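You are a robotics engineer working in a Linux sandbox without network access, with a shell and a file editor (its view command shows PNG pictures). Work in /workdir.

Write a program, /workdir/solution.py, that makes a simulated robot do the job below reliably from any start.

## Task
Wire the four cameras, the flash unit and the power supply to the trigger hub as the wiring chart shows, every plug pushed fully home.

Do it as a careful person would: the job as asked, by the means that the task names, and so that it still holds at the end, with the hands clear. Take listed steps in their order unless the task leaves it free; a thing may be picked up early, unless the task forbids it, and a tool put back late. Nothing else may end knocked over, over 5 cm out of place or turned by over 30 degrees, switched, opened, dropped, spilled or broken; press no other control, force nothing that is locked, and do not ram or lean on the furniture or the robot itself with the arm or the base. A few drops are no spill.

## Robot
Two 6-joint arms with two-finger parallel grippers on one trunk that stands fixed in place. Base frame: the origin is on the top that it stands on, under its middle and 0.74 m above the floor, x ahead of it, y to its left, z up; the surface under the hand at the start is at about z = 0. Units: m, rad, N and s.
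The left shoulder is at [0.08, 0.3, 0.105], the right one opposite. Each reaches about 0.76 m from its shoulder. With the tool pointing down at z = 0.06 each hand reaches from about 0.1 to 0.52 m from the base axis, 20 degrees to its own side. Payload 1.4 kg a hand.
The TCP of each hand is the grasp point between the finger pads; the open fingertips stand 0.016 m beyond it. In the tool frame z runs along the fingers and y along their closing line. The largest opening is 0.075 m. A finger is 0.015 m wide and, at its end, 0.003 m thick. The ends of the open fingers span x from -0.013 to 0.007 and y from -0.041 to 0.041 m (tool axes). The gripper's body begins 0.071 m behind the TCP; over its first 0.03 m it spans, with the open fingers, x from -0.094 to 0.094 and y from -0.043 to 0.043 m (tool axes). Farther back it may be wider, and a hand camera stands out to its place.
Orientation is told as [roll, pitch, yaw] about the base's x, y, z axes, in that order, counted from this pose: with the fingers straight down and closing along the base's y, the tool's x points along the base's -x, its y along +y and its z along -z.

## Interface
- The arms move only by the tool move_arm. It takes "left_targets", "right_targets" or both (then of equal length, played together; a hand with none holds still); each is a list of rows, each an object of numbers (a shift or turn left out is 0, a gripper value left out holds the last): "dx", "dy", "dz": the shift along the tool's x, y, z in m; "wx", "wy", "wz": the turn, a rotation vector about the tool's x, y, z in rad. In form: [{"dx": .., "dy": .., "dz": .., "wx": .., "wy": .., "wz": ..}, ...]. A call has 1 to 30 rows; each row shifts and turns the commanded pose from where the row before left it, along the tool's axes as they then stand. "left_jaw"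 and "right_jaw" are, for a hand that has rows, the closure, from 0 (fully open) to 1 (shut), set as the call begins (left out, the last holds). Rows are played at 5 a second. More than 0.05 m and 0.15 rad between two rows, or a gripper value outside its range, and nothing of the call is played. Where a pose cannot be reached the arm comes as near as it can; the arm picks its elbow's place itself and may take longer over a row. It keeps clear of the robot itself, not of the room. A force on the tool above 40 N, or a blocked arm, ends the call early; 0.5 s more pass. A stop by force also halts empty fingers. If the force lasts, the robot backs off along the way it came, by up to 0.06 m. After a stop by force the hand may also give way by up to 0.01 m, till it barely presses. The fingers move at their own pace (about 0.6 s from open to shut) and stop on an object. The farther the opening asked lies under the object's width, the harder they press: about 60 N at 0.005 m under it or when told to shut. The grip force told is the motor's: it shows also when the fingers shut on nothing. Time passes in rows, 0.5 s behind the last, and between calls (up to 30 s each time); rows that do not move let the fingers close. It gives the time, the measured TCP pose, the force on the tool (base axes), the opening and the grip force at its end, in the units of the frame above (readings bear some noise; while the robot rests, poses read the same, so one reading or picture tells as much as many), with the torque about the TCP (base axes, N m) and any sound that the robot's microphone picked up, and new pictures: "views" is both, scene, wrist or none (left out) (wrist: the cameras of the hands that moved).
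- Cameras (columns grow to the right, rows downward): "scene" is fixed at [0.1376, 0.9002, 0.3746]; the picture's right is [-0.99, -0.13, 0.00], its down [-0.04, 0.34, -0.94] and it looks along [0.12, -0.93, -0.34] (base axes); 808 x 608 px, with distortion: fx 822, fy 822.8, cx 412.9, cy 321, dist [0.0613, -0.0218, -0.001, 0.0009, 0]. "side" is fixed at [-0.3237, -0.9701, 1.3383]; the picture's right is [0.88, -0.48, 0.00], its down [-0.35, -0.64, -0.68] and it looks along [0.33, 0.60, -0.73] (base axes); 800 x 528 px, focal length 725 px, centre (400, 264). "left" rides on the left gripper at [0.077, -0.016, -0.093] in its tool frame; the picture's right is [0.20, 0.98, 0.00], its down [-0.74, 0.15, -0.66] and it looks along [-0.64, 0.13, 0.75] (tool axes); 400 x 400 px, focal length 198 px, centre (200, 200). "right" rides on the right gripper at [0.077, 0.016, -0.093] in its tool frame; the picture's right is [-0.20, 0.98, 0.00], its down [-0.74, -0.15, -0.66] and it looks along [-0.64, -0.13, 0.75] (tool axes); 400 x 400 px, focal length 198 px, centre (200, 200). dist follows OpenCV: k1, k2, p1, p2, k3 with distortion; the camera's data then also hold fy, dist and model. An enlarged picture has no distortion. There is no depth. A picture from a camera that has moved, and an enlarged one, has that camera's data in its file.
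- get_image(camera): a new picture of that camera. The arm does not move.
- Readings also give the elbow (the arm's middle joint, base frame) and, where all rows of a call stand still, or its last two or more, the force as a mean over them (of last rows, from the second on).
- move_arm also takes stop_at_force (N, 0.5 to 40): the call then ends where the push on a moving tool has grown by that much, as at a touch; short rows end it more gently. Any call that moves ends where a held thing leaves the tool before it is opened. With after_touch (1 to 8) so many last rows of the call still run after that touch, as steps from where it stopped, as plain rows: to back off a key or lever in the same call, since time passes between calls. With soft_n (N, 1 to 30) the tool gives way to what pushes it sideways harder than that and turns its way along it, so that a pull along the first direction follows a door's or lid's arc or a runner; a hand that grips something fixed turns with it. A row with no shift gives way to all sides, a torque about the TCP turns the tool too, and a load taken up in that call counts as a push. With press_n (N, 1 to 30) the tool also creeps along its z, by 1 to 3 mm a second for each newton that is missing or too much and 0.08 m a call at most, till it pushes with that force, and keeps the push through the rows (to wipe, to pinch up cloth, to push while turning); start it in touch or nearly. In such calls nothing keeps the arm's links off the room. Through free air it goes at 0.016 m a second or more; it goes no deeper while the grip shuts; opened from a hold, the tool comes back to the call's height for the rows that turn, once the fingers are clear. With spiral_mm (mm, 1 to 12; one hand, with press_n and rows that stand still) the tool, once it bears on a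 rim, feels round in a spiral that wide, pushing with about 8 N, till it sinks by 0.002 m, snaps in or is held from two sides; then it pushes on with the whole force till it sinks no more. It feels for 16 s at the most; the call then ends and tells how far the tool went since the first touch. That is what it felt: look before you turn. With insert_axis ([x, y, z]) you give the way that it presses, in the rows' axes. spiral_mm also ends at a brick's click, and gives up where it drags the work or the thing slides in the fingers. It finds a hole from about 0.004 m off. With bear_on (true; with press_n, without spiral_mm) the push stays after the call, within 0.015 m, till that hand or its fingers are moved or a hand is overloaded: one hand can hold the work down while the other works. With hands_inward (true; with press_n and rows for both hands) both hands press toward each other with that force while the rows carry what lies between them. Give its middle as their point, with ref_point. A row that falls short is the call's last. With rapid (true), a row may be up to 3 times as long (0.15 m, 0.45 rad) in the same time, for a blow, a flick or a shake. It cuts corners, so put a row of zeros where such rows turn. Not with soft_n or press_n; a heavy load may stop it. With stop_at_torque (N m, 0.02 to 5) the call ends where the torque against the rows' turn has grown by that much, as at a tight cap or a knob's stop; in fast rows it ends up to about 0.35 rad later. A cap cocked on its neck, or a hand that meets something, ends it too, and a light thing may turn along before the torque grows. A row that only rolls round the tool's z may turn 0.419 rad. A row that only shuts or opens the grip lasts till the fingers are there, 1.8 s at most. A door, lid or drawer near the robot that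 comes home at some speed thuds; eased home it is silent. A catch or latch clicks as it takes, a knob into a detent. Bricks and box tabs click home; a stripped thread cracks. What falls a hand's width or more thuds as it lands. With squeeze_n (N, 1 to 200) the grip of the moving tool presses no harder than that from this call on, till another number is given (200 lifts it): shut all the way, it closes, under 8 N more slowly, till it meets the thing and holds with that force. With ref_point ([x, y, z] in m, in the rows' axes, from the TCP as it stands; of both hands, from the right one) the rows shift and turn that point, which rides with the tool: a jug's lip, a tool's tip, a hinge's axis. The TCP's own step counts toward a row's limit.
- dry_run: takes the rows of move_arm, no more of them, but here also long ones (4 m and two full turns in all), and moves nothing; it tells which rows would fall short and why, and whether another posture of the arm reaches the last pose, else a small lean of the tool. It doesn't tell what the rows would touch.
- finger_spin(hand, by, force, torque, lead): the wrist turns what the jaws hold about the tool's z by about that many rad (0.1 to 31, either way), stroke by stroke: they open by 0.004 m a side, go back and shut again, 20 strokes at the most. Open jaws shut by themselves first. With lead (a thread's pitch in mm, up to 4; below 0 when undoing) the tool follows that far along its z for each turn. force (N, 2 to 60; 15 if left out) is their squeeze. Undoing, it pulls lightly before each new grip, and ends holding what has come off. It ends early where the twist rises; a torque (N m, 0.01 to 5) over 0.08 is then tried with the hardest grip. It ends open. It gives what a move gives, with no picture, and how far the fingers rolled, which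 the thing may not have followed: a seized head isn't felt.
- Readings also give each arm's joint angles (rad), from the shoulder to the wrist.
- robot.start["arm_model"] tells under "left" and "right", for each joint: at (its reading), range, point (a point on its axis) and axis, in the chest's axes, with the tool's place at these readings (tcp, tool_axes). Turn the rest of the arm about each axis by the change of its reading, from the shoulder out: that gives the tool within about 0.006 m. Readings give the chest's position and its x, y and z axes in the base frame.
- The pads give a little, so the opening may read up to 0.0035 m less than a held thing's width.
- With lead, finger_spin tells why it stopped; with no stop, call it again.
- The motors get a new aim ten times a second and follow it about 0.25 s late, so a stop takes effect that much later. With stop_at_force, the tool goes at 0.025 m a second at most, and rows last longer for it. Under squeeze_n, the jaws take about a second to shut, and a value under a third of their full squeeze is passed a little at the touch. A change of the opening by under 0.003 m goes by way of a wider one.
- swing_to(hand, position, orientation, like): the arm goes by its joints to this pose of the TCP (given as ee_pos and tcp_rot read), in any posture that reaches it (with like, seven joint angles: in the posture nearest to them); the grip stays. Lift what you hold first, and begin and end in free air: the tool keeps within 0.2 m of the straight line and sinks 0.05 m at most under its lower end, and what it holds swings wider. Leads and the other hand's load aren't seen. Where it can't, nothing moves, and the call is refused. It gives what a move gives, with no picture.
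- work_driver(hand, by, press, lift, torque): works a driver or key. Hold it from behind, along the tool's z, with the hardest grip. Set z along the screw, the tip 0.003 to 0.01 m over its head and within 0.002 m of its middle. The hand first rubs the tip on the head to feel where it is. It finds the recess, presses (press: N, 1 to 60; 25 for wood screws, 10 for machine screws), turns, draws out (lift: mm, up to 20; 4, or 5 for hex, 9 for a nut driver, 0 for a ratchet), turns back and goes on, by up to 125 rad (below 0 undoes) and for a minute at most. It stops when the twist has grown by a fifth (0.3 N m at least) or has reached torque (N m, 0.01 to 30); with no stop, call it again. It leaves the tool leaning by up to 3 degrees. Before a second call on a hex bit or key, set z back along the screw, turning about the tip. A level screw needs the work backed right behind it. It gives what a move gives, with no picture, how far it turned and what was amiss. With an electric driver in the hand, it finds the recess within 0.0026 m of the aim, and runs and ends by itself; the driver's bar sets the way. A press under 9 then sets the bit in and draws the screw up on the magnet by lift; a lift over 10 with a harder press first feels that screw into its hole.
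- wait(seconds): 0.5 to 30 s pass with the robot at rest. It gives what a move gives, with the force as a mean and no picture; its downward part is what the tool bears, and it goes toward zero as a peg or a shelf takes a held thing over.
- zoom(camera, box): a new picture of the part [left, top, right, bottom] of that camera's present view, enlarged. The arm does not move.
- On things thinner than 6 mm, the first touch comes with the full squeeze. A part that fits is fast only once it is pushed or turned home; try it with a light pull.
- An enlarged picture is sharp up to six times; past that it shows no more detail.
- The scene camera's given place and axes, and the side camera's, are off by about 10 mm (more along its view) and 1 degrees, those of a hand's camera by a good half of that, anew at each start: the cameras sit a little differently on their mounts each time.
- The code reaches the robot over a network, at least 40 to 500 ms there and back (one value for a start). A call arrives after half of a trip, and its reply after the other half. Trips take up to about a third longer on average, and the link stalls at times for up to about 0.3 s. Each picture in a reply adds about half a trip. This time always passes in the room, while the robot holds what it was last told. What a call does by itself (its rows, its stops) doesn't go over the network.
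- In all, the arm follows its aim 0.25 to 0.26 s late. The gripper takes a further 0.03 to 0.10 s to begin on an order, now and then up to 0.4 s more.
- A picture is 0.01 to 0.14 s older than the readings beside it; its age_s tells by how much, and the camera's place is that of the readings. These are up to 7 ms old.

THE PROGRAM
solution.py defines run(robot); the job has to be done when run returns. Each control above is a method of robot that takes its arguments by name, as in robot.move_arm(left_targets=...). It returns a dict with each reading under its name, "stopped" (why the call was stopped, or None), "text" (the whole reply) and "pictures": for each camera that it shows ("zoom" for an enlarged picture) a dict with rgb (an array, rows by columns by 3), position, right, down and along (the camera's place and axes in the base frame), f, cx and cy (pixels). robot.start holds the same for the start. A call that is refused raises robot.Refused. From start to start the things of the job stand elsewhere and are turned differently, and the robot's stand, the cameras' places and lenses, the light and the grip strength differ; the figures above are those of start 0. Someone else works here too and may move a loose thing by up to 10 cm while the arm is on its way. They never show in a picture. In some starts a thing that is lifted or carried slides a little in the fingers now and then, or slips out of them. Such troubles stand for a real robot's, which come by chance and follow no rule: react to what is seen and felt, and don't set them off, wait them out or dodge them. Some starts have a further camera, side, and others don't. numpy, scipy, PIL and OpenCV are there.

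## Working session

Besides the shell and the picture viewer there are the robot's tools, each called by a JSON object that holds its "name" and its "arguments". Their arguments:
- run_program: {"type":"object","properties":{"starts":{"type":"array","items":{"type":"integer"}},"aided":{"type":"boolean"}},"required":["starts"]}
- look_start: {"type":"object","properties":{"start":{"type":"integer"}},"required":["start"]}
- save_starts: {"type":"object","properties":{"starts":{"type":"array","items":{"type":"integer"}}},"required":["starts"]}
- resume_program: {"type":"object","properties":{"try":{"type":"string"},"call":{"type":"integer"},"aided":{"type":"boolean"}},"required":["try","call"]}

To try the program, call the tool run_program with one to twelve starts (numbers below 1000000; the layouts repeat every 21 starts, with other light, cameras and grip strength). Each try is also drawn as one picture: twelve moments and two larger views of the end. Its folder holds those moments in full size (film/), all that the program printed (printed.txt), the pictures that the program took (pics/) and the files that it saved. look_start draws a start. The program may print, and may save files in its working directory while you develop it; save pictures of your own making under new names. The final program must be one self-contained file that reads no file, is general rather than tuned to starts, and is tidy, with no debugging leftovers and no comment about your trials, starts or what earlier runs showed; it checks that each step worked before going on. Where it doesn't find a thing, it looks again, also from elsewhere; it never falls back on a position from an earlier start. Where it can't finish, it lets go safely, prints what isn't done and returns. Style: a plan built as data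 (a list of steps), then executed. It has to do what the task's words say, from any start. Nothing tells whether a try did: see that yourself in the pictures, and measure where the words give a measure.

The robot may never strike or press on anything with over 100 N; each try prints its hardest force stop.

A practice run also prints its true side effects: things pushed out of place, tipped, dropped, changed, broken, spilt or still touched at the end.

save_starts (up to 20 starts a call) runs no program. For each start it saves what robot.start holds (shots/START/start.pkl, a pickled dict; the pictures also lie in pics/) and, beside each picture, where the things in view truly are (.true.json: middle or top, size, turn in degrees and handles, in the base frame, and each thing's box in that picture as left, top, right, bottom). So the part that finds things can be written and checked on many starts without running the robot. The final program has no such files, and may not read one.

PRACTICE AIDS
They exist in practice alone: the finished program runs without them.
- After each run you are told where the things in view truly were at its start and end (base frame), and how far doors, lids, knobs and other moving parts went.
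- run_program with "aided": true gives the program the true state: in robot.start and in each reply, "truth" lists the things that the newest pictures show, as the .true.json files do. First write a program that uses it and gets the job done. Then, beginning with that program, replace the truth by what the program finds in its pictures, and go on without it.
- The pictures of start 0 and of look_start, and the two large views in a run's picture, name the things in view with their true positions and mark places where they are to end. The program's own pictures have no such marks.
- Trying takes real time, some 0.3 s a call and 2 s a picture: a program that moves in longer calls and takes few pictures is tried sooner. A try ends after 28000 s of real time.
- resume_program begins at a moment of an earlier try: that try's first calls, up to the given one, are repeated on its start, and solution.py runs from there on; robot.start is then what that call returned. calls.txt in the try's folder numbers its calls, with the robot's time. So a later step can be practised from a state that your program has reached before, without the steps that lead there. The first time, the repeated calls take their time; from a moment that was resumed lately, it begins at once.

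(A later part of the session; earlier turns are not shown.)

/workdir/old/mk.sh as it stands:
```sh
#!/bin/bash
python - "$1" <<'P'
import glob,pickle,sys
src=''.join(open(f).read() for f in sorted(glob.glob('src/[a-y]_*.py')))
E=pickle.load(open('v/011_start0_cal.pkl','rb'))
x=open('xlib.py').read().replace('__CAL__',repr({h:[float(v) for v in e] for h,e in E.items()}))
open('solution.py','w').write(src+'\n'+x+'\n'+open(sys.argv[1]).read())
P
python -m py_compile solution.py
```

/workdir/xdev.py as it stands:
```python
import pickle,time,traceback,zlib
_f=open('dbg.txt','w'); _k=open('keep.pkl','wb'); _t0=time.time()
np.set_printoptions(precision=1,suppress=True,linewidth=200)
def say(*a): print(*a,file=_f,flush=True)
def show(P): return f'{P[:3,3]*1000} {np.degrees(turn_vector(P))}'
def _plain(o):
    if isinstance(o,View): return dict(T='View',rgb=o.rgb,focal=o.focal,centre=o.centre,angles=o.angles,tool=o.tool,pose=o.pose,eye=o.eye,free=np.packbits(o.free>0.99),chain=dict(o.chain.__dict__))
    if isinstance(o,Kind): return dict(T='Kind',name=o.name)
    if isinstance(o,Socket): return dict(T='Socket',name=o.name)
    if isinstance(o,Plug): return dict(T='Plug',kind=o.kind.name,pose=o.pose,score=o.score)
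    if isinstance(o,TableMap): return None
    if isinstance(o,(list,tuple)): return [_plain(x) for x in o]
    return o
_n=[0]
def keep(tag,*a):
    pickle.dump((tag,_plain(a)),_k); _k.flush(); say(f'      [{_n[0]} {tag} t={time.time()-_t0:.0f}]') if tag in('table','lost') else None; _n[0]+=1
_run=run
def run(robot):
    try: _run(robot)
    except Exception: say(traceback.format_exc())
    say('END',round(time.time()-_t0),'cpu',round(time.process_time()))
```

{"name": "run_program", "arguments": {"starts": [0,5]}}

```text
start 0: the program ran to its end; ended at 345 s after 82 calls; force stops 0; side effects: none; picture: runs/023_start0/film.png
truly, at the start (base frame, m): power lead middle [0.245, 0.35, 0.003]; power plug middle [0.329, 0.421, 0.006], turned -68.0 degrees; power plug middle [0.355, 0.358, 0.006], turned -68.0 degrees; sync lead middle [0.253, -0.32, 0.003]; sync plug middle [0.356, -0.275, 0.006], turned -84.0 degrees; sync plug middle [0.362, -0.343, 0.006], turned -84.0 degrees; data lead middle [0.176, 0.259, 0.003]; data plug middle [0.284, 0.237, 0.006], turned -120.0 degrees; data plug middle [0.25, 0.178, 0.006], turned -120.0 degrees; data lead middle [0.216, 0.138, 0.003]; data plug middle [0.327, 0.121, 0.006], turned -122.0 degrees; data plug middle [0.291, 0.063, 0.006], turned -122.0 degrees; data lead middle [0.279, 0.052, 0.003]; data plug middle [0.387, 0.037, 0.006], turned -116.0 degrees; data plug middle [0.358, -0.024, 0.006], turned -116.0 degrees; data lead middle [0.256, -0.184, 0.003]
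truly, at the end (base frame, m): power lead middle [0.245, 0.35, 0.003]; power plug middle [0.329, 0.421, 0.006], turned -68.0 degrees; power plug middle [0.355, 0.358, 0.006], turned -68.0 degrees; sync lead middle [0.253, -0.32, 0.003]; sync plug middle [0.356, -0.275, 0.006], turned -84.0 degrees; sync plug middle [0.362, -0.343, 0.006], turned -84.0 degrees; data lead middle [0.176, 0.259, 0.003]; data plug middle [0.284, 0.237, 0.006], turned -120.0 degrees; data plug middle [0.25, 0.178, 0.006], turned -120.0 degrees; data lead middle [0.216, 0.138, 0.003]; data plug middle [0.327, 0.121, 0.006], turned -122.0 degrees; data plug middle [0.291, 0.063, 0.006], turned -122.0 degrees; data lead middle [0.279, 0.052, 0.003]; data plug middle [0.387, 0.037, 0.006], turned -116.0 degrees; data plug middle [0.358, -0.024, 0.006], turned -116.0 degrees; data lead middle [0.256, -0.184, 0.003]

start 5: the program ran to its end; ended at 344 s after 82 calls; force stops 0; side effects: none; picture: runs/023_start5/film.png
truly, at the start (base frame, m): power lead middle [0.205, 0.285, 0.004]; power plug middle [0.309, 0.32, 0.006], turned -91.0 degrees; power plug middle [0.31, 0.251, 0.006], turned -90.0 degrees; sync lead middle [0.249, -0.243, 0.003]; sync plug middle [0.361, -0.246, 0.006], turned -109.0 degrees; sync plug middle [0.338, -0.31, 0.006], turned -109.0 degrees; data lead middle [0.294, 0.229, 0.003]; data plug middle [0.403, 0.24, 0.006], turned -102.0 degrees; data plug middle [0.389, 0.174, 0.006], turned -102.0 degrees; data lead middle [0.238, 0.144, 0.03]; data plug middle [0.352, 0.147, 0.009], turned -20.0 degrees; data plug middle [0.291, 0.058, 0.012], turned -52.0 degrees; data lead middle [0.248, 0.029, 0.003]; data plug middle [0.353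, -0.004, 0.006], turned -124.0 degrees; data plug middle [0.313, -0.058, 0.006], turned -126.0 degrees; data lead middle [0.303, -0.155, 0.003]
truly, at the end (base frame, m): power lead middle [0.205, 0.285, 0.004]; power plug middle [0.309, 0.32, 0.006], turned -91.0 degrees; power plug middle [0.31, 0.251, 0.006], turned -90.0 degrees; sync lead middle [0.249, -0.243, 0.003]; sync plug middle [0.361, -0.246, 0.006], turned -109.0 degrees; sync plug middle [0.338, -0.31, 0.006], turned -109.0 degrees; data lead middle [0.294, 0.229, 0.003]; data plug middle [0.403, 0.24, 0.006], turned -102.0 degrees; data plug middle [0.389, 0.174, 0.006], turned -102.0 degrees; data lead middle [0.238, 0.144, 0.03]; data plug middle [0.352, 0.147, 0.009], turned -20.0 degrees; data plug middle [0.291, 0.058, 0.012], turned -52.0 degrees; data lead middle [0.248, 0.029, 0.003]; data plug middle [0.353, -0.004, 0.006], turned -124.0 degrees; data plug middle [0.313, -0.058, 0.006], turned -126.0 degrees; data lead middle [0.303, -0.155, 0.003]
```

```bash
cd /workdir && cat runs/023_start*/dbg.txt
```

```text
right deadband [ 5.2 13.4 14.5 16.5 11.6  6.7] mid [ 0.6  3.1  1.7  0.1 -0.9  1.3]
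14 10 1 mean [2.9 0.7 3.3 2.4 1.5 2.7] sd [1.9 1.1 1.8 1.3 1.5 1.8] tip sd [0.66, 0.35, 0.65]
20 10 1 mean [ 4.4 -3.5  7.2 -0.7  2.1  4.4] sd [2.1 1.4 1.7 2.1 3.  2.8] tip sd [0.77, 0.5, 0.61]
28 10 1 mean [ 2.2 -3.9  9.2 -1.5  0.1  3.2] sd [2.  1.7 1.7 2.6 1.9 2.3] tip sd [0.62, 0.66, 0.49]
28 20 1 mean [ 1.4 -3.3 11.6 -5.2  0.9  2.1] sd [1.9 1.5 2.2 0.9 1.8 2.1] tip sd [0.48, 0.64, 0.52]
20 20 1 mean [ 3.1 -3.7 12.6 -5.7  3.4  3.6] sd [0.6 1.2 0.7 1.7 2.1 2.1] tip sd [0.31, 0.59, 0.48]
16 10 2 mean [ 4.4 -4.2 12.4 -4.3  6.8  4.1] sd [1.2 1.4 1.2 1.9 1.4 1.8] tip sd [0.27, 0.28, 0.24]
22 10 2 mean [ 5.8 -1.9 11.2 -4.4  4.9  5. ] sd [1.8 1.9 1.6 3.8 1.5 2.3] tip sd [0.57, 0.58, 0.36]
left deadband [ 5.9 17.4 11.2 10.5 10.8  4.9] mid [-0.2 -0.2  6.9 -4.2 -1.5 -1.2]
14 10 1 mean [-1.5 -2.2  7.1 -3.6 -0.  -0.5] sd [0.7 4.5 1.8 1.4 2.4 0.9] tip sd [0.3, 0.5, 1.75]
20 10 1 mean [-1.9 -2.1  7.9 -3.6  0.4 -1.3] sd [0.9 2.  1.2 1.8 1.2 1.2] tip sd [0.18, 0.67, 0.63]
28 10 1 mean [-2.4 -0.7  4.5 -3.2 -0.7 -1.3] sd [1.8 2.1 3.  3.7 2.  0.9] tip sd [0.77, 0.42, 0.86]
28 20 1 mean [-2.9  2.2 -1.4 -0.8 -0.3  0.9] sd [1.2 1.1 2.2 2.3 1.2 1.7] tip sd [0.41, 0.51, 0.37]
20 20 1 mean [-1.   2.5  2.9 -3.   1.4  2.7] sd [1.4 1.1 1.7 3.5 2.  1.1] tip sd [0.59, 0.33, 0.46]
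16 10 2 mean [-1.   2.3  1.5 -3.8  1.7  0.9] sd [1.2 1.3 3.6 2.1 2.9 1.6] tip sd [0.49, 0.83, 0.64]
22 10 2 mean [-2.7  6.3 -0.8 -7.3  0.3  0.1] sd [1.6 2.5 2.7 1.4 0.8 1.2] tip sd [0.51, 0.45, 1.23]
right deadband [ 2.6 10.6 12.8 12.5  5.7  6.9] mid [-0.9  1.2  1.5  1.5 -2.7 -1.4]
14 10 1 mean [0.  0.8 1.7 1.9 0.1 2.9] sd [0.9 1.6 3.8 1.8 1.5 1.7] tip sd [0.73, 0.58, 1.23]
20 10 1 mean [ 1.4 -0.6  2.9  0.2  1.9  3.3] sd [2.4 1.2 1.8 1.3 3.4 2.9] tip sd [0.57, 0.32, 0.49]
28 10 1 mean [-0.9 -3.8  8.  -1.  -1.7  0.3] sd [2.3 1.7 2.1 1.4 2.4 2.3] tip sd [0.35, 0.39, 0.33]
28 20 1 mean [-2.1 -5.9 10.1 -2.3 -0.5  0.6] sd [2.1 1.5 2.3 0.6 2.6 3.7] tip sd [0.55, 0.42, 0.49]
20 20 1 mean [-2.  -6.2 12.4 -3.8 -0.5 -0.8] sd [0.8 2.  1.4 1.7 1.2 3.2] tip sd [0.29, 0.18, 0.25]
16 10 2 mean [-0.  -4.9 11.  -1.9  0.9  2.4] sd [0.9 1.3 1.7 2.2 1.1 3.4] tip sd [0.21, 0.43, 0.19]
22 10 2 mean [-2.1 -3.4  9.2 -4.  -3.  -1.8] sd [2.4 2.1 1.7 4.2 1.8 1.2] tip sd [0.65, 0.71, 0.69]
left deadband [ 4.4 15.5 12.1 12.3 10.6  7.7] mid [ 0.7  0.9  7.9 -4.5  1.8  1.2]
14 10 1 mean [-0.9 -0.1  4.5 -0.3 -1.3 -0.3] sd [1.  3.2 2.6 2.7 3.  3. ] tip sd [0.62, 0.59, 1.38]
20 10 1 mean [ 0.7  2.1  3.8  0.1 -1.4  1.4] sd [0.9 1.4 1.9 2.5 2.2 1.6] tip sd [0.32, 0.26, 0.69]
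28 10 1 mean [ 1.2  1.6  2.2  0.9 -0.8  1.3] sd [1.5 2.5 3.3 1.9 1.2 1.7] tip sd [0.54, 0.78, 0.32]
28 20 1 mean [ 0.9  4.   2.  -2.  -0.3  1.5] sd [1.1 1.4 2.7 2.6 1.6 1.6] tip sd [0.51, 0.8, 0.3]
20 20 1 mean [ 2.8  3.8  1.9 -2.9  1.4  4.1] sd [1.5 1.  2.3 2.6 2.7 2.5] tip sd [0.36, 0.33, 0.6]
16 10 2 mean [ 3.3  5.2  1.  -1.2  3.2  5.9] sd [0.7 2.2 2.5 2.  1.8 1.2] tip sd [0.43, 0.52, 0.7]
22 10 2 mean [ 3.9  5.1 -0.1 -2.   3.2  4.3] sd [1.3 1.7 3.9 2.8 1.4 2.6] tip sd [0.56, 0.73, 0.76]
```

```bash
cd /workdir && ls && ls runs | tail -20 && wc -l src/*.py && cat mk.sh && cat src/a_geometry.py
```

```text
__pycache__
ba0.py
ba1.py
ba2.py
chk.py
dev.py
e1.py
e2.py
e3.py
e4.py
kin.py
lib0.py
lib1.py
mk.sh
mont.py
old
ortho.py
pics
runs
shots
solution.py
src
start0
t1.py
t10.py
t11.py
t2.py
t3.py
t4.py
t5.py
t6.py
t7.py
t8.py
t9.py
u1.py
u10.py
u2.py
u3.py
u4.py
u5.py
u6.py
u7.py
u8.py
u9.py
v
x1.py
x2.py
x3.py
x4.py
x5.py
xdev.py
xlib.py
009_start9
010_start5
011_start0
011_start11
011_start3
011_start6
011_start9
012_start0
013_start0
014_start0
015_start0
016_start0
017_start0
018_start0
019_start0
020_start0
021_start0
022_start0
023_start0
023_start5
  212 src/a_geometry.py
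  125 src/b_hand.py
  154 src/c_calib.py
  178 src/d_row.py
  127 src/e_table.py
   75 src/f_plug.py
  160 src/g_work.py
  203 src/h_job.py
 1234 total
#!/bin/bash
cd /workdir
if [ "$1" = final ]; then cat src/[a-y]_*.py | grep -v '#DBG$' > solution.py; else cat src/[a-y]_*.py xdev.py $1 > solution.py; fi
python -m py_compile solution.py
"""Wire the cameras, the flash unit and the power supply to the trigger hub.

The hands' cameras are first calibrated against what they see. From then on all poses are given
in the row's frame: x into the devices' front faces, y to the left from the hub's middle, z up
from the table.
"""
import itertools
from dataclasses import dataclass

import cv2
import numpy as np
from numpy.lib.stride_tricks import sliding_window_view
from scipy import ndimage
from scipy.optimize import least_squares
from scipy.spatial.transform import Rotation

MM = 0.001
AHEAD, LEFT, UP = np.eye(3)
FINGERS_DOWN = np.diag([-1.0, 1.0, -1.0])


class Trouble(Exception):
    """A step did not go as planned."""


# ---------------------------------------------------------------- geometry

def turn(vector):
    return cv2.Rodrigues(np.asarray(vector, float).reshape(3, 1))[0]


def turn_vector(matrix):
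    return Rotation.from_matrix(matrix[:3, :3]).as_rotvec()


def frame(position=(0, 0, 0), rotation=np.eye(3)):
    pose = np.eye(4)
    pose[:3, :3], pose[:3, 3] = rotation, position
    return pose


def nudge(step):
    """The frame of a shift and a rotation vector, given as six numbers."""
    return frame(step[:3], turn(step[3:]))


def inverse(pose):
    return frame(-pose[:3, :3].T @ pose[:3, 3], pose[:3, :3].T)


def apply(pose, points):
    return np.asarray(points) @ pose[:3, :3].T + pose[:3, 3]


def shifted(pose, shift):
    return frame(pose[:3, 3] + shift, pose[:3, :3])


def difference(goal, pose):
    """Shift and rotation vector that take pose to goal."""
    return np.r_[goal[:3, 3] - pose[:3, 3], turn_vector(goal[:3, :3] @ pose[:3, :3].T)]


def tool_pose(position, roll_pitch_yaw):
    return frame(position, Rotation.from_euler("xyz", roll_pitch_yaw).as_matrix() @ FINGERS_DOWN)


def picture_pose(picture):
    axes = np.array([picture["right"], picture["down"], picture["along"]]).T
    return frame(picture["position"], Rotation.from_matrix(axes).as_matrix())


def unit(vectors):
    return vectors / np.maximum(np.linalg.norm(vectors, axis=-1, keepdims=True), 1e-12)


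def wrap(angle):
    return (angle + np.pi) % (2 * np.pi) - np.pi


def heading(pose):
    return np.arctan2(pose[1, 0], pose[0, 0])


def grid(origin, down, across):
    """Points origin + d + a, with a row for each d in down and a column for each a in across."""
    return origin + np.asarray(down)[:, None] + np.asarray(across)[None]


def peak(values):
    return np.unravel_index(np.argmax(values), values.shape)


# ---------------------------------------------------------------- an arm's model

SAG = np.array([0.0, 3.3, 0.9, 6.7, 10.9, 7.6]) * 1e-3  # rad a link yields for each N m
HAND_WEIGHT, HAND_CENTRE = 10.0, np.array([0.01, 0.0, -0.12])


class Chain:
    """An arm's joints, and what calibration has found out about them and the hand's camera."""

    def __init__(self, start, name):
        model = start["arm_model"][name]
        chest = frame(start["chest position"], np.array(start["chest axes"]).T)
        self.moving = [i for i, (low, high) in enumerate(model["range"]) if high > low]
        self.home = np.array(model["at"])[self.moving]
        self.limits = np.array(model["range"])[self.moving]
        self.points = apply(chest, np.array(model["point"])[self.moving])
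        self.axes = unit(np.array(model["axis"])[self.moving] @ chest[:3, :3].T)
        self.twists = np.zeros((6, 4, 4))
        self.twists[:, :3, :3] = np.cross(np.eye(3), self.axes[:, None])
        self.twists[:, :3, 3] = np.cross(self.points, self.axes)
        tool_axes = Rotation.from_matrix(np.array(model["tool_axes"]).T).as_matrix()
        self.tool = chest @ frame(model["tcp"], tool_axes)
        self.lens = (inverse(tool_pose(start[name + "_ee_pos"], start[name + "_tcp_rot"]))
                     @ picture_pose(start["pictures"][name]))
        self.world = np.eye(4)
        self.errors = np.zeros(15)  # joint offsets, the camera's shift and turn, the arm's shift

    @property
    def mount(self):
        """The camera's frame in the tool's."""
        return self.lens @ nudge(self.errors[6:12])

    @property
    def base(self):
        return self.world @ frame(self.errors[12:])

    def forward(self, angles):
        """The tool's pose as the robot would read it, and its Jacobian; also for many postures."""
        turned = (angles - self.home)[..., None, None]
        steps = (np.eye(4) + np.sin(turned) * self.twists
                 + (1 - np.cos(turned)) * (self.twists @ self.twists))
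        for joint in range(1, 6):
            steps[..., joint, :, :] = steps[..., joint - 1, :, :] @ steps[..., joint, :, :]
        pose = steps[..., 5, :, :] @ self.tool
        axes = (steps[..., :3, :3] @ self.axes[..., None])[..., 0]
        points = (steps[..., :3, :3] @ self.points[..., None])[..., 0] + steps[..., :3, 3]
        columns = np.concatenate([np.cross(axes, pose[..., None, :3, 3] - points), axes], axis=-1)
        return pose, np.swapaxes(columns, -1, -2)

    def solve(self, goal, angles):
        """Joint angles for a pose as it would be read, starting from the given ones."""
        for _ in range(30):
            pose, jacobian = self.forward(angles)
            error = difference(goal, pose)
            if np.abs(error).max() < 1e-6:
                break
            step = np.linalg.solve(jacobian.T @ jacobian + 1e-6 * np.eye(6), jacobian.T @ error)
            angles = angles + step * min(1.0, 0.3 / np.abs(step).max())
        return angles

    def margin(self, angles):
        """How far the nearest joint is from an end of its range."""
        return min((angles - self.limits[:, 0]).min(), (self.limits[:, 1] - angles).min())

    def torques(self, angles, force, point):
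        """The joint torques of a force that acts at a point of the tool."""
        pose, jacobian = self.forward(angles)
        moment = np.cross(pose[..., :3, :3] @ point, force)
        wrench = np.concatenate(np.broadcast_arrays(force, moment), axis=-1)
        return np.sum(jacobian * wrench[..., None], axis=-2)

    def bend(self, angles):
        """By how much the links stand off the joints' readings."""
        return self.errors[:6] + SAG * self.torques(angles, -HAND_WEIGHT * UP, HAND_CENTRE)

    def true_pose(self, angles):
        return self.base @ self.forward(angles + self.bend(angles))[0]

    def true_angles(self, goal, angles):
        """The joint readings, near the given ones, at which the tool truly stands at goal."""
        links = self.solve(inverse(self.base) @ goal, angles + self.errors[:6])
        return links - self.bend(links - self.bend(links))


class View:
    """A picture of a hand's camera, with the arm's state when it was taken."""

    def __init__(self, picture, chain, angles):
        self.rgb = np.ascontiguousarray(picture["rgb"])
        self.focal = picture["f"]
        self.centre = np.array([picture["cx"], picture["cy"]]) - 0.5
        self.chain, self.angles = chain, angles
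        self.free = np.ones(self.rgb.shape[:2], np.float32)  # 0 where the gripper is in the way
        self.locate()

    def locate(self):
        self.tool = self.chain.true_pose(self.angles)
        self.pose = self.tool @ self.chain.mount
        self.eye = self.pose[:3, 3]

    def pixels(self, local):
        """Where points given in the camera's axes show."""
        return local[..., :2] / np.maximum(local[..., 2:], 1e-3) * self.focal + self.centre

    def project(self, points):
        return self.pixels(apply(inverse(self.pose), points))

    def directions(self, pixels):
        """Unit rays through pixels, in the camera's axes."""
        flat = (np.asarray(pixels, float) - self.centre) / self.focal
        return unit(np.concatenate([flat, np.ones_like(flat[..., :1])], axis=-1))

    def unwarp(self, points):
        """The colours at a grid of points in space, and where they can be seen."""
        pixels = self.project(points).astype(np.float32)
        return (cv2.remap(self.rgb, pixels, None, cv2.INTER_LINEAR).astype(np.float32),
                cv2.remap(self.free, pixels, None, cv2.INTER_LINEAR) > 0.99)
```

```bash
cd /workdir && cat src/b_hand.py src/c_calib.py
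```

```text
# ---------------------------------------------------------------- moving a hand

ROW_KEYS = ("dx", "dy", "dz", "wx", "wy", "wz")
FULL_OPENING = 0.075
JOINT_STIFFNESS = np.array([80.0, 80.0, 80.0, 10.0, 10.0, 10.0])  # N m / rad
ROCKING = np.array([1.0, 1.3, -1.2, 1.2, 1.2, 1.0])


class Hand:
    """One arm, commanded in true poses."""

    def __init__(self, robot, name):
        self.robot, self.name = robot, name
        self.side = 1 if name == "left" else -1
        self.chain = Chain(robot.start, name)
        self.read(robot.start)
        self.aim = self.angles
        self.snapped = False

    def read(self, reply):
        reading = tool_pose(reply[self.name + "_ee_pos"], reply[self.name + "_tcp_rot"])
        rough = np.array(reply[self.name + "_joint angles"])[self.chain.moving]
        self.angles = self.chain.solve(reading, rough)
        self.force = np.array(reply[self.name + "_wrist_force"])
        self.opening = reply[self.name + "_grip_width"]

    @property
    def pose(self):
        return self.chain.true_pose(self.angles)

    def angles_at(self, goal):
        return self.chain.true_angles(goal, self.angles)

    def route(self, goals, step=0.035, angles=None):
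        """Joint angles along straight lines through the goals, or None if they are out of reach."""
        angles = self.aim if angles is None else angles
        here, way = self.chain.true_pose(angles), []
        for goal in goals:
            change = difference(goal, here)
            count = int(max(np.linalg.norm(change[:3]) / step, np.linalg.norm(change[3:]) / 0.12)) + 1
            for part in np.arange(1, count + 1) / count:
                pose = frame(here[:3, 3] + part * change[:3], turn(part * change[3:]) @ here[:3, :3])
                angles = self.chain.true_angles(pose, angles)
                missed = np.abs(difference(pose, self.chain.true_pose(angles))).max() > 3e-4
                if missed or self.chain.margin(angles) < 0.04:
                    return None
                way.append(angles)
            here = goal
        return way

    def rows(self, way):
        poses = self.chain.forward(np.array([self.aim, *way]))[0]
        steps = [inverse(a) @ b for a, b in zip(poses, poses[1:])]
        return [dict(zip(ROW_KEYS, map(float, [*step[:3, 3], *turn_vector(step)]))) for step in steps]

    def can_reach(self, goals):
        way = self.route(goals, step=0.06)
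        if way is None:
            return False
        way = way[::-(len(way) // 30 + 1)][::-1]
        reply = self.robot.dry_run(**{self.name + "_targets": self.rows(way)})
        return "fall short" not in reply["text"]

    def play(self, way, opening=None):
        """Send joint angles as rows."""
        options = {} if opening is None else {self.name + "_jaw": 1 - opening / FULL_OPENING}
        for first in range(0, len(way), 30):
            part = way[first:first + 30]
            reply = self.robot.move_arm(**{self.name + "_targets": self.rows(part)}, **options)
            self.read(reply)
            self.snapped |= "snap" in reply["text"]
            self.aim = part[-1]
            if reply["stopped"] or "out of reach" in reply["text"]:
                self.aim = self.angles
                raise Trouble(f"the {self.name} arm stopped: {reply['stopped'] or 'out of reach'}")

    def plan(self, goals, step=0.035):
        way = self.route(goals, step)
        if way is None:
            raise Trouble(f"a pose is out of the {self.name} arm's reach")
        return way

    def move(self, *goals, step=0.035, opening=None):
        self.play(self.plan(goals, step), opening)

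    @staticmethod
    def rocking(centre, size):
        """A fading shiver of the joints, after which their friction no longer holds them off."""
        return [centre + ROCKING * size * (1 - i / 12) * (-1) ** i for i in range(10)] + [centre]

    def settle(self, *goals, step=0.035, opening=None, size=0.016):
        """Move through the goals and come to rest at the last one, in free air."""
        way = self.plan(goals, step)
        self.play(way + self.rocking(way[-1], size), opening)
        self.aim = self.angles

    def ramp(self, aim, hold=2):
        count = int(np.abs(aim - self.aim).max() / 0.05) + 1
        self.play(list(np.linspace(self.aim, aim, count + 1)[1:]) + [aim] * hold)

    def grip(self, opening):
        self.play([self.aim] * 3, opening)

    def lean(self, force, point):
        """The change of aim with which the soft joints put a force on a point of the tool."""
        force = self.chain.base[:3, :3].T @ force
        return self.chain.torques(self.angles + self.chain.errors[:6], force, point) / JOINT_STIFFNESS

    def view(self, box=None):
        """A picture of the hand's camera, or an enlarged part of it."""
        if box is None:
            picture = self.robot.get_image(camera=self.name)["pictures"][self.name]
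        else:
            picture = self.robot.zoom(camera=self.name, box=[int(v) for v in box])["pictures"]["zoom"]
        return View(picture, self.chain, self.angles)

    def close_up(self, point, half):
        """An enlarged picture of a point's surroundings."""
        lens = self.robot.start["pictures"][self.name]
        local = apply(inverse(self.pose @ self.chain.mount), point)
        middle = np.round(local[:2] / local[2] * lens["f"] + (lens["cx"], lens["cy"]))
        middle = np.clip(middle, half, len(lens["rgb"]) - half)
        return self.view([*(middle - half), *(middle + half)])


# ---------------------------------------------------------------- calibration

FINGERTIP = np.array([6.5, 2.5, 16.0]) * MM  # midway between the fingers' near corners, in tool axes
# Sections of a finger: z, its near and far x, and its inner and outer y from the opening's edge.
FINGER = np.array([[16.0, 6.5, -5.4, 0.0, 2.8], [-10.8, 6.3, -30.0, 0.75, 7.6],
                   [-48.0, 6.0, -50.0, 3.0, 23.3], [-71.0, 20.0, -94.0, 3.0, 26.0]]) * MM
ERROR_SPREAD = np.array([0.03] * 6 + [0.006] * 3 + [0.01] * 3 + [0.004] * 3)


def gripper_silhouette(views):
    """What stays dark in all these equally framed views, which is the gripper."""
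    brightest = np.max([view.rgb.max(axis=2) for view in views], axis=0)
    level, _ = cv2.threshold(brightest, 0, 255, cv2.THRESH_OTSU)
    labels, _ = ndimage.label(brightest < level)
    return ndimage.binary_fill_holes(np.isin(labels, labels[-1][labels[-1] > 0]))


def mask_gripper(view, model):
    """Mark the gripper in a view, after a full view of the same camera in which it is marked."""
    scale = model.focal / view.focal
    warp = np.c_[scale * np.eye(2), model.centre - scale * view.centre]
    view.free = cv2.warpAffine(model.free, warp, view.free.shape, borderMode=cv2.BORDER_REPLICATE,
                               flags=cv2.INTER_LINEAR | cv2.WARP_INVERSE_MAP)
    return view


def finger_sections(opening):
    """The corners of each finger's sections, in tool axes."""
    return np.array([[[(x, FINGERTIP[1] + side * (opening / 2 + y), z) for x in (near, far)
                       for y in (inner, outer)] for z, near, far, inner, outer in FINGER]
                     for side in (-1, 1)])


def mask_fingers(view, opening):
    """Mark the fingers in a view, from their shape."""
    covered = np.zeros(view.free.shape, np.uint8)
    for finger in view.pixels(apply(inverse(view.chain.mount), finger_sections(opening))):
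        for part in (finger[:2], finger[1:3]):
            cv2.fillConvexPoly(covered, cv2.convexHull(part.reshape(-1, 2).round().astype(np.int32)), 1)
    view.free = view.free * ~ndimage.binary_dilation(covered, iterations=2)
    return view


def fingertip_rays(views):
    """Rays to the two fingertips, in the camera's axes, the one at the tool's -y first."""
    dark = gripper_silhouette(views)
    middle = int(views[0].pixels(inverse(views[0].chain.mount)[:3, 3])[0])
    tips = []
    for columns in (slice(0, middle), slice(middle, None)):
        half = np.zeros_like(dark)
        half[:, columns] = dark[:, columns]
        rows, cols = np.nonzero(half)
        end = rows <= rows.min() + 3
        tips.append((cols[end].mean(), rows[end].mean() - 2))
    return views[0].directions(tips)


def cross_rays(poses, rays):
    """Where pairs of rays come closest, how far along each that is, and the angle they miss by."""
    origins = poses[:, :, :3, 3]
    rays = (poses[:, :, :3, :3] @ rays[..., None])[..., 0]
    base, normal = origins[:, 1] - origins[:, 0], np.cross(rays[:, 0], rays[:, 1])
    ranges = np.stack([np.sum(np.cross(base, rays[:, 1 - k]) * normal, axis=1) for k in (0, 1)], 1)
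    ranges /= np.sum(normal ** 2, axis=1, keepdims=True) + 1e-12
    slope = np.linalg.norm(np.cross(base[:, None], rays), axis=(1, 2))
    points = (origins + ranges[..., None] * rays).mean(axis=1)
    return points, ranges, np.sum(base * normal, axis=1) / (slope + 1e-9)


def features(view):
    """Rays to a view's small features, in the camera's axes, and their descriptions."""
    scale = 2 if view.focal < 300 else 1
    grey = cv2.resize(cv2.cvtColor(view.rgb, cv2.COLOR_RGB2GRAY), None, fx=scale, fy=scale,
                      interpolation=cv2.INTER_CUBIC)
    free = cv2.resize((view.free > 0.99).astype(np.uint8), None, fx=scale, fy=scale)
    points, descriptions = cv2.SIFT_create(900, contrastThreshold=0.02).detectAndCompute(grey, free)
    small = [i for i, point in enumerate(points) if point.size < 8 * scale]
    pixels = (np.array([points[i].pt for i in small]).reshape(-1, 2) + 0.25) / scale - 0.5
    return view.directions(pixels), unit(descriptions[small]) if small else None


def matched_rays(views):
    """Features seen in two views: the views' numbers and the two rays in camera axes."""
    found, matches = [features(view) for view in views], []
    for a, b in itertools.combinations(range(len(views)), 2):
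        (rays_a, looks_a), (rays_b, looks_b) = found[a], found[b]
        if np.linalg.norm(views[a].eye - views[b].eye) < 0.03 or min(len(rays_a), len(rays_b)) < 8:
            continue
        unlike = 1 - looks_a @ looks_b.T
        partner, best = unlike.argmin(axis=1), unlike.min(axis=1)
        unlike[np.arange(len(partner)), partner] = 1
        for i in np.nonzero(best < 0.5 * unlike.min(axis=1))[0]:
            matches.append((a, b, *rays_a[i], *rays_b[partner[i]]))
    matches = np.random.default_rng(0).permutation(np.array(matches).reshape(-1, 8))
    return matches[:, :2].astype(int), matches[:, 2:].reshape(-1, 2, 3)


class Calibration:
    """Fits the arms' errors so that matched rays meet and the fingertips show where they are."""

    def __init__(self, views, tips):
        self.views, self.tips = views, tips
        self.pairs, self.rays = matched_rays(views)
        if len(self.pairs) < 100:
            raise Trouble("the pictures have too little in common")

    def poses(self):
        poses = np.empty((len(self.views), 4, 4))
        for chain in self.tips:
            own = [i for i, view in enumerate(self.views) if view.chain is chain]
            poses[own] = chain.true_pose(np.array([self.views[i].angles for i in own])) @ chain.mount
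        return poses

    def crossings(self):
        return cross_rays(self.poses()[self.pairs], self.rays)

    def points(self):
        """The near features whose rays meet."""
        points, ranges, miss = self.crossings()
        return points[(np.abs(miss) < 0.003) & (ranges.min(axis=1) > 0.05) & (ranges.max(axis=1) < 0.5)]

    def sample(self, width):
        """A few fitting matches for each pair of views, with their weights."""
        _, ranges, miss = self.crossings()
        usable = (ranges.min(axis=1) > 0.05) & (ranges.max(axis=1) < 0.9) & (np.abs(miss) < 4 * width)
        pair = self.pairs @ (len(self.views), 1)
        chosen = np.concatenate([np.nonzero(usable & (pair == p))[0][:8] for p in np.unique(pair)])
        return self.pairs[chosen], self.rays[chosen], 400 / (1 + (miss[chosen] / width) ** 2)

    def fit(self, widths, guess=(), more=lambda poses, unknowns: []):
        """One round for each tolerated miss; more gives the misfits of further unknowns."""
        count = len(self.tips) * len(ERROR_SPREAD)
        ends = [FINGERTIP + side * (FULL_OPENING + FINGER[0, 4]) / 2 * LEFT for side in (-1, 1)]

        def misfit(unknowns, pairs, rays, weights):
            parts = []
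            for chain, errors in zip(self.tips, unknowns[:count].reshape(len(self.tips), -1)):
                chain.errors = errors.copy()
                tips = unit(apply(inverse(chain.mount), ends)) - self.tips[chain]
                parts += [tips.ravel() / 0.001, errors / ERROR_SPREAD]
            poses = self.poses()
            miss = cross_rays(poses[pairs], rays)[2]
            return np.concatenate([miss * weights, *parts, more(poses, unknowns[count:])])

        unknowns = np.concatenate([chain.errors for chain in self.tips] + [guess])
        for width in widths:
            sample = self.sample(width)
            unknowns = least_squares(misfit, unknowns, args=sample, x_scale=0.01, max_nfev=3).x
            misfit(unknowns, *sample)
        for view in self.views:
            view.locate()
        return unknowns[count:]
```

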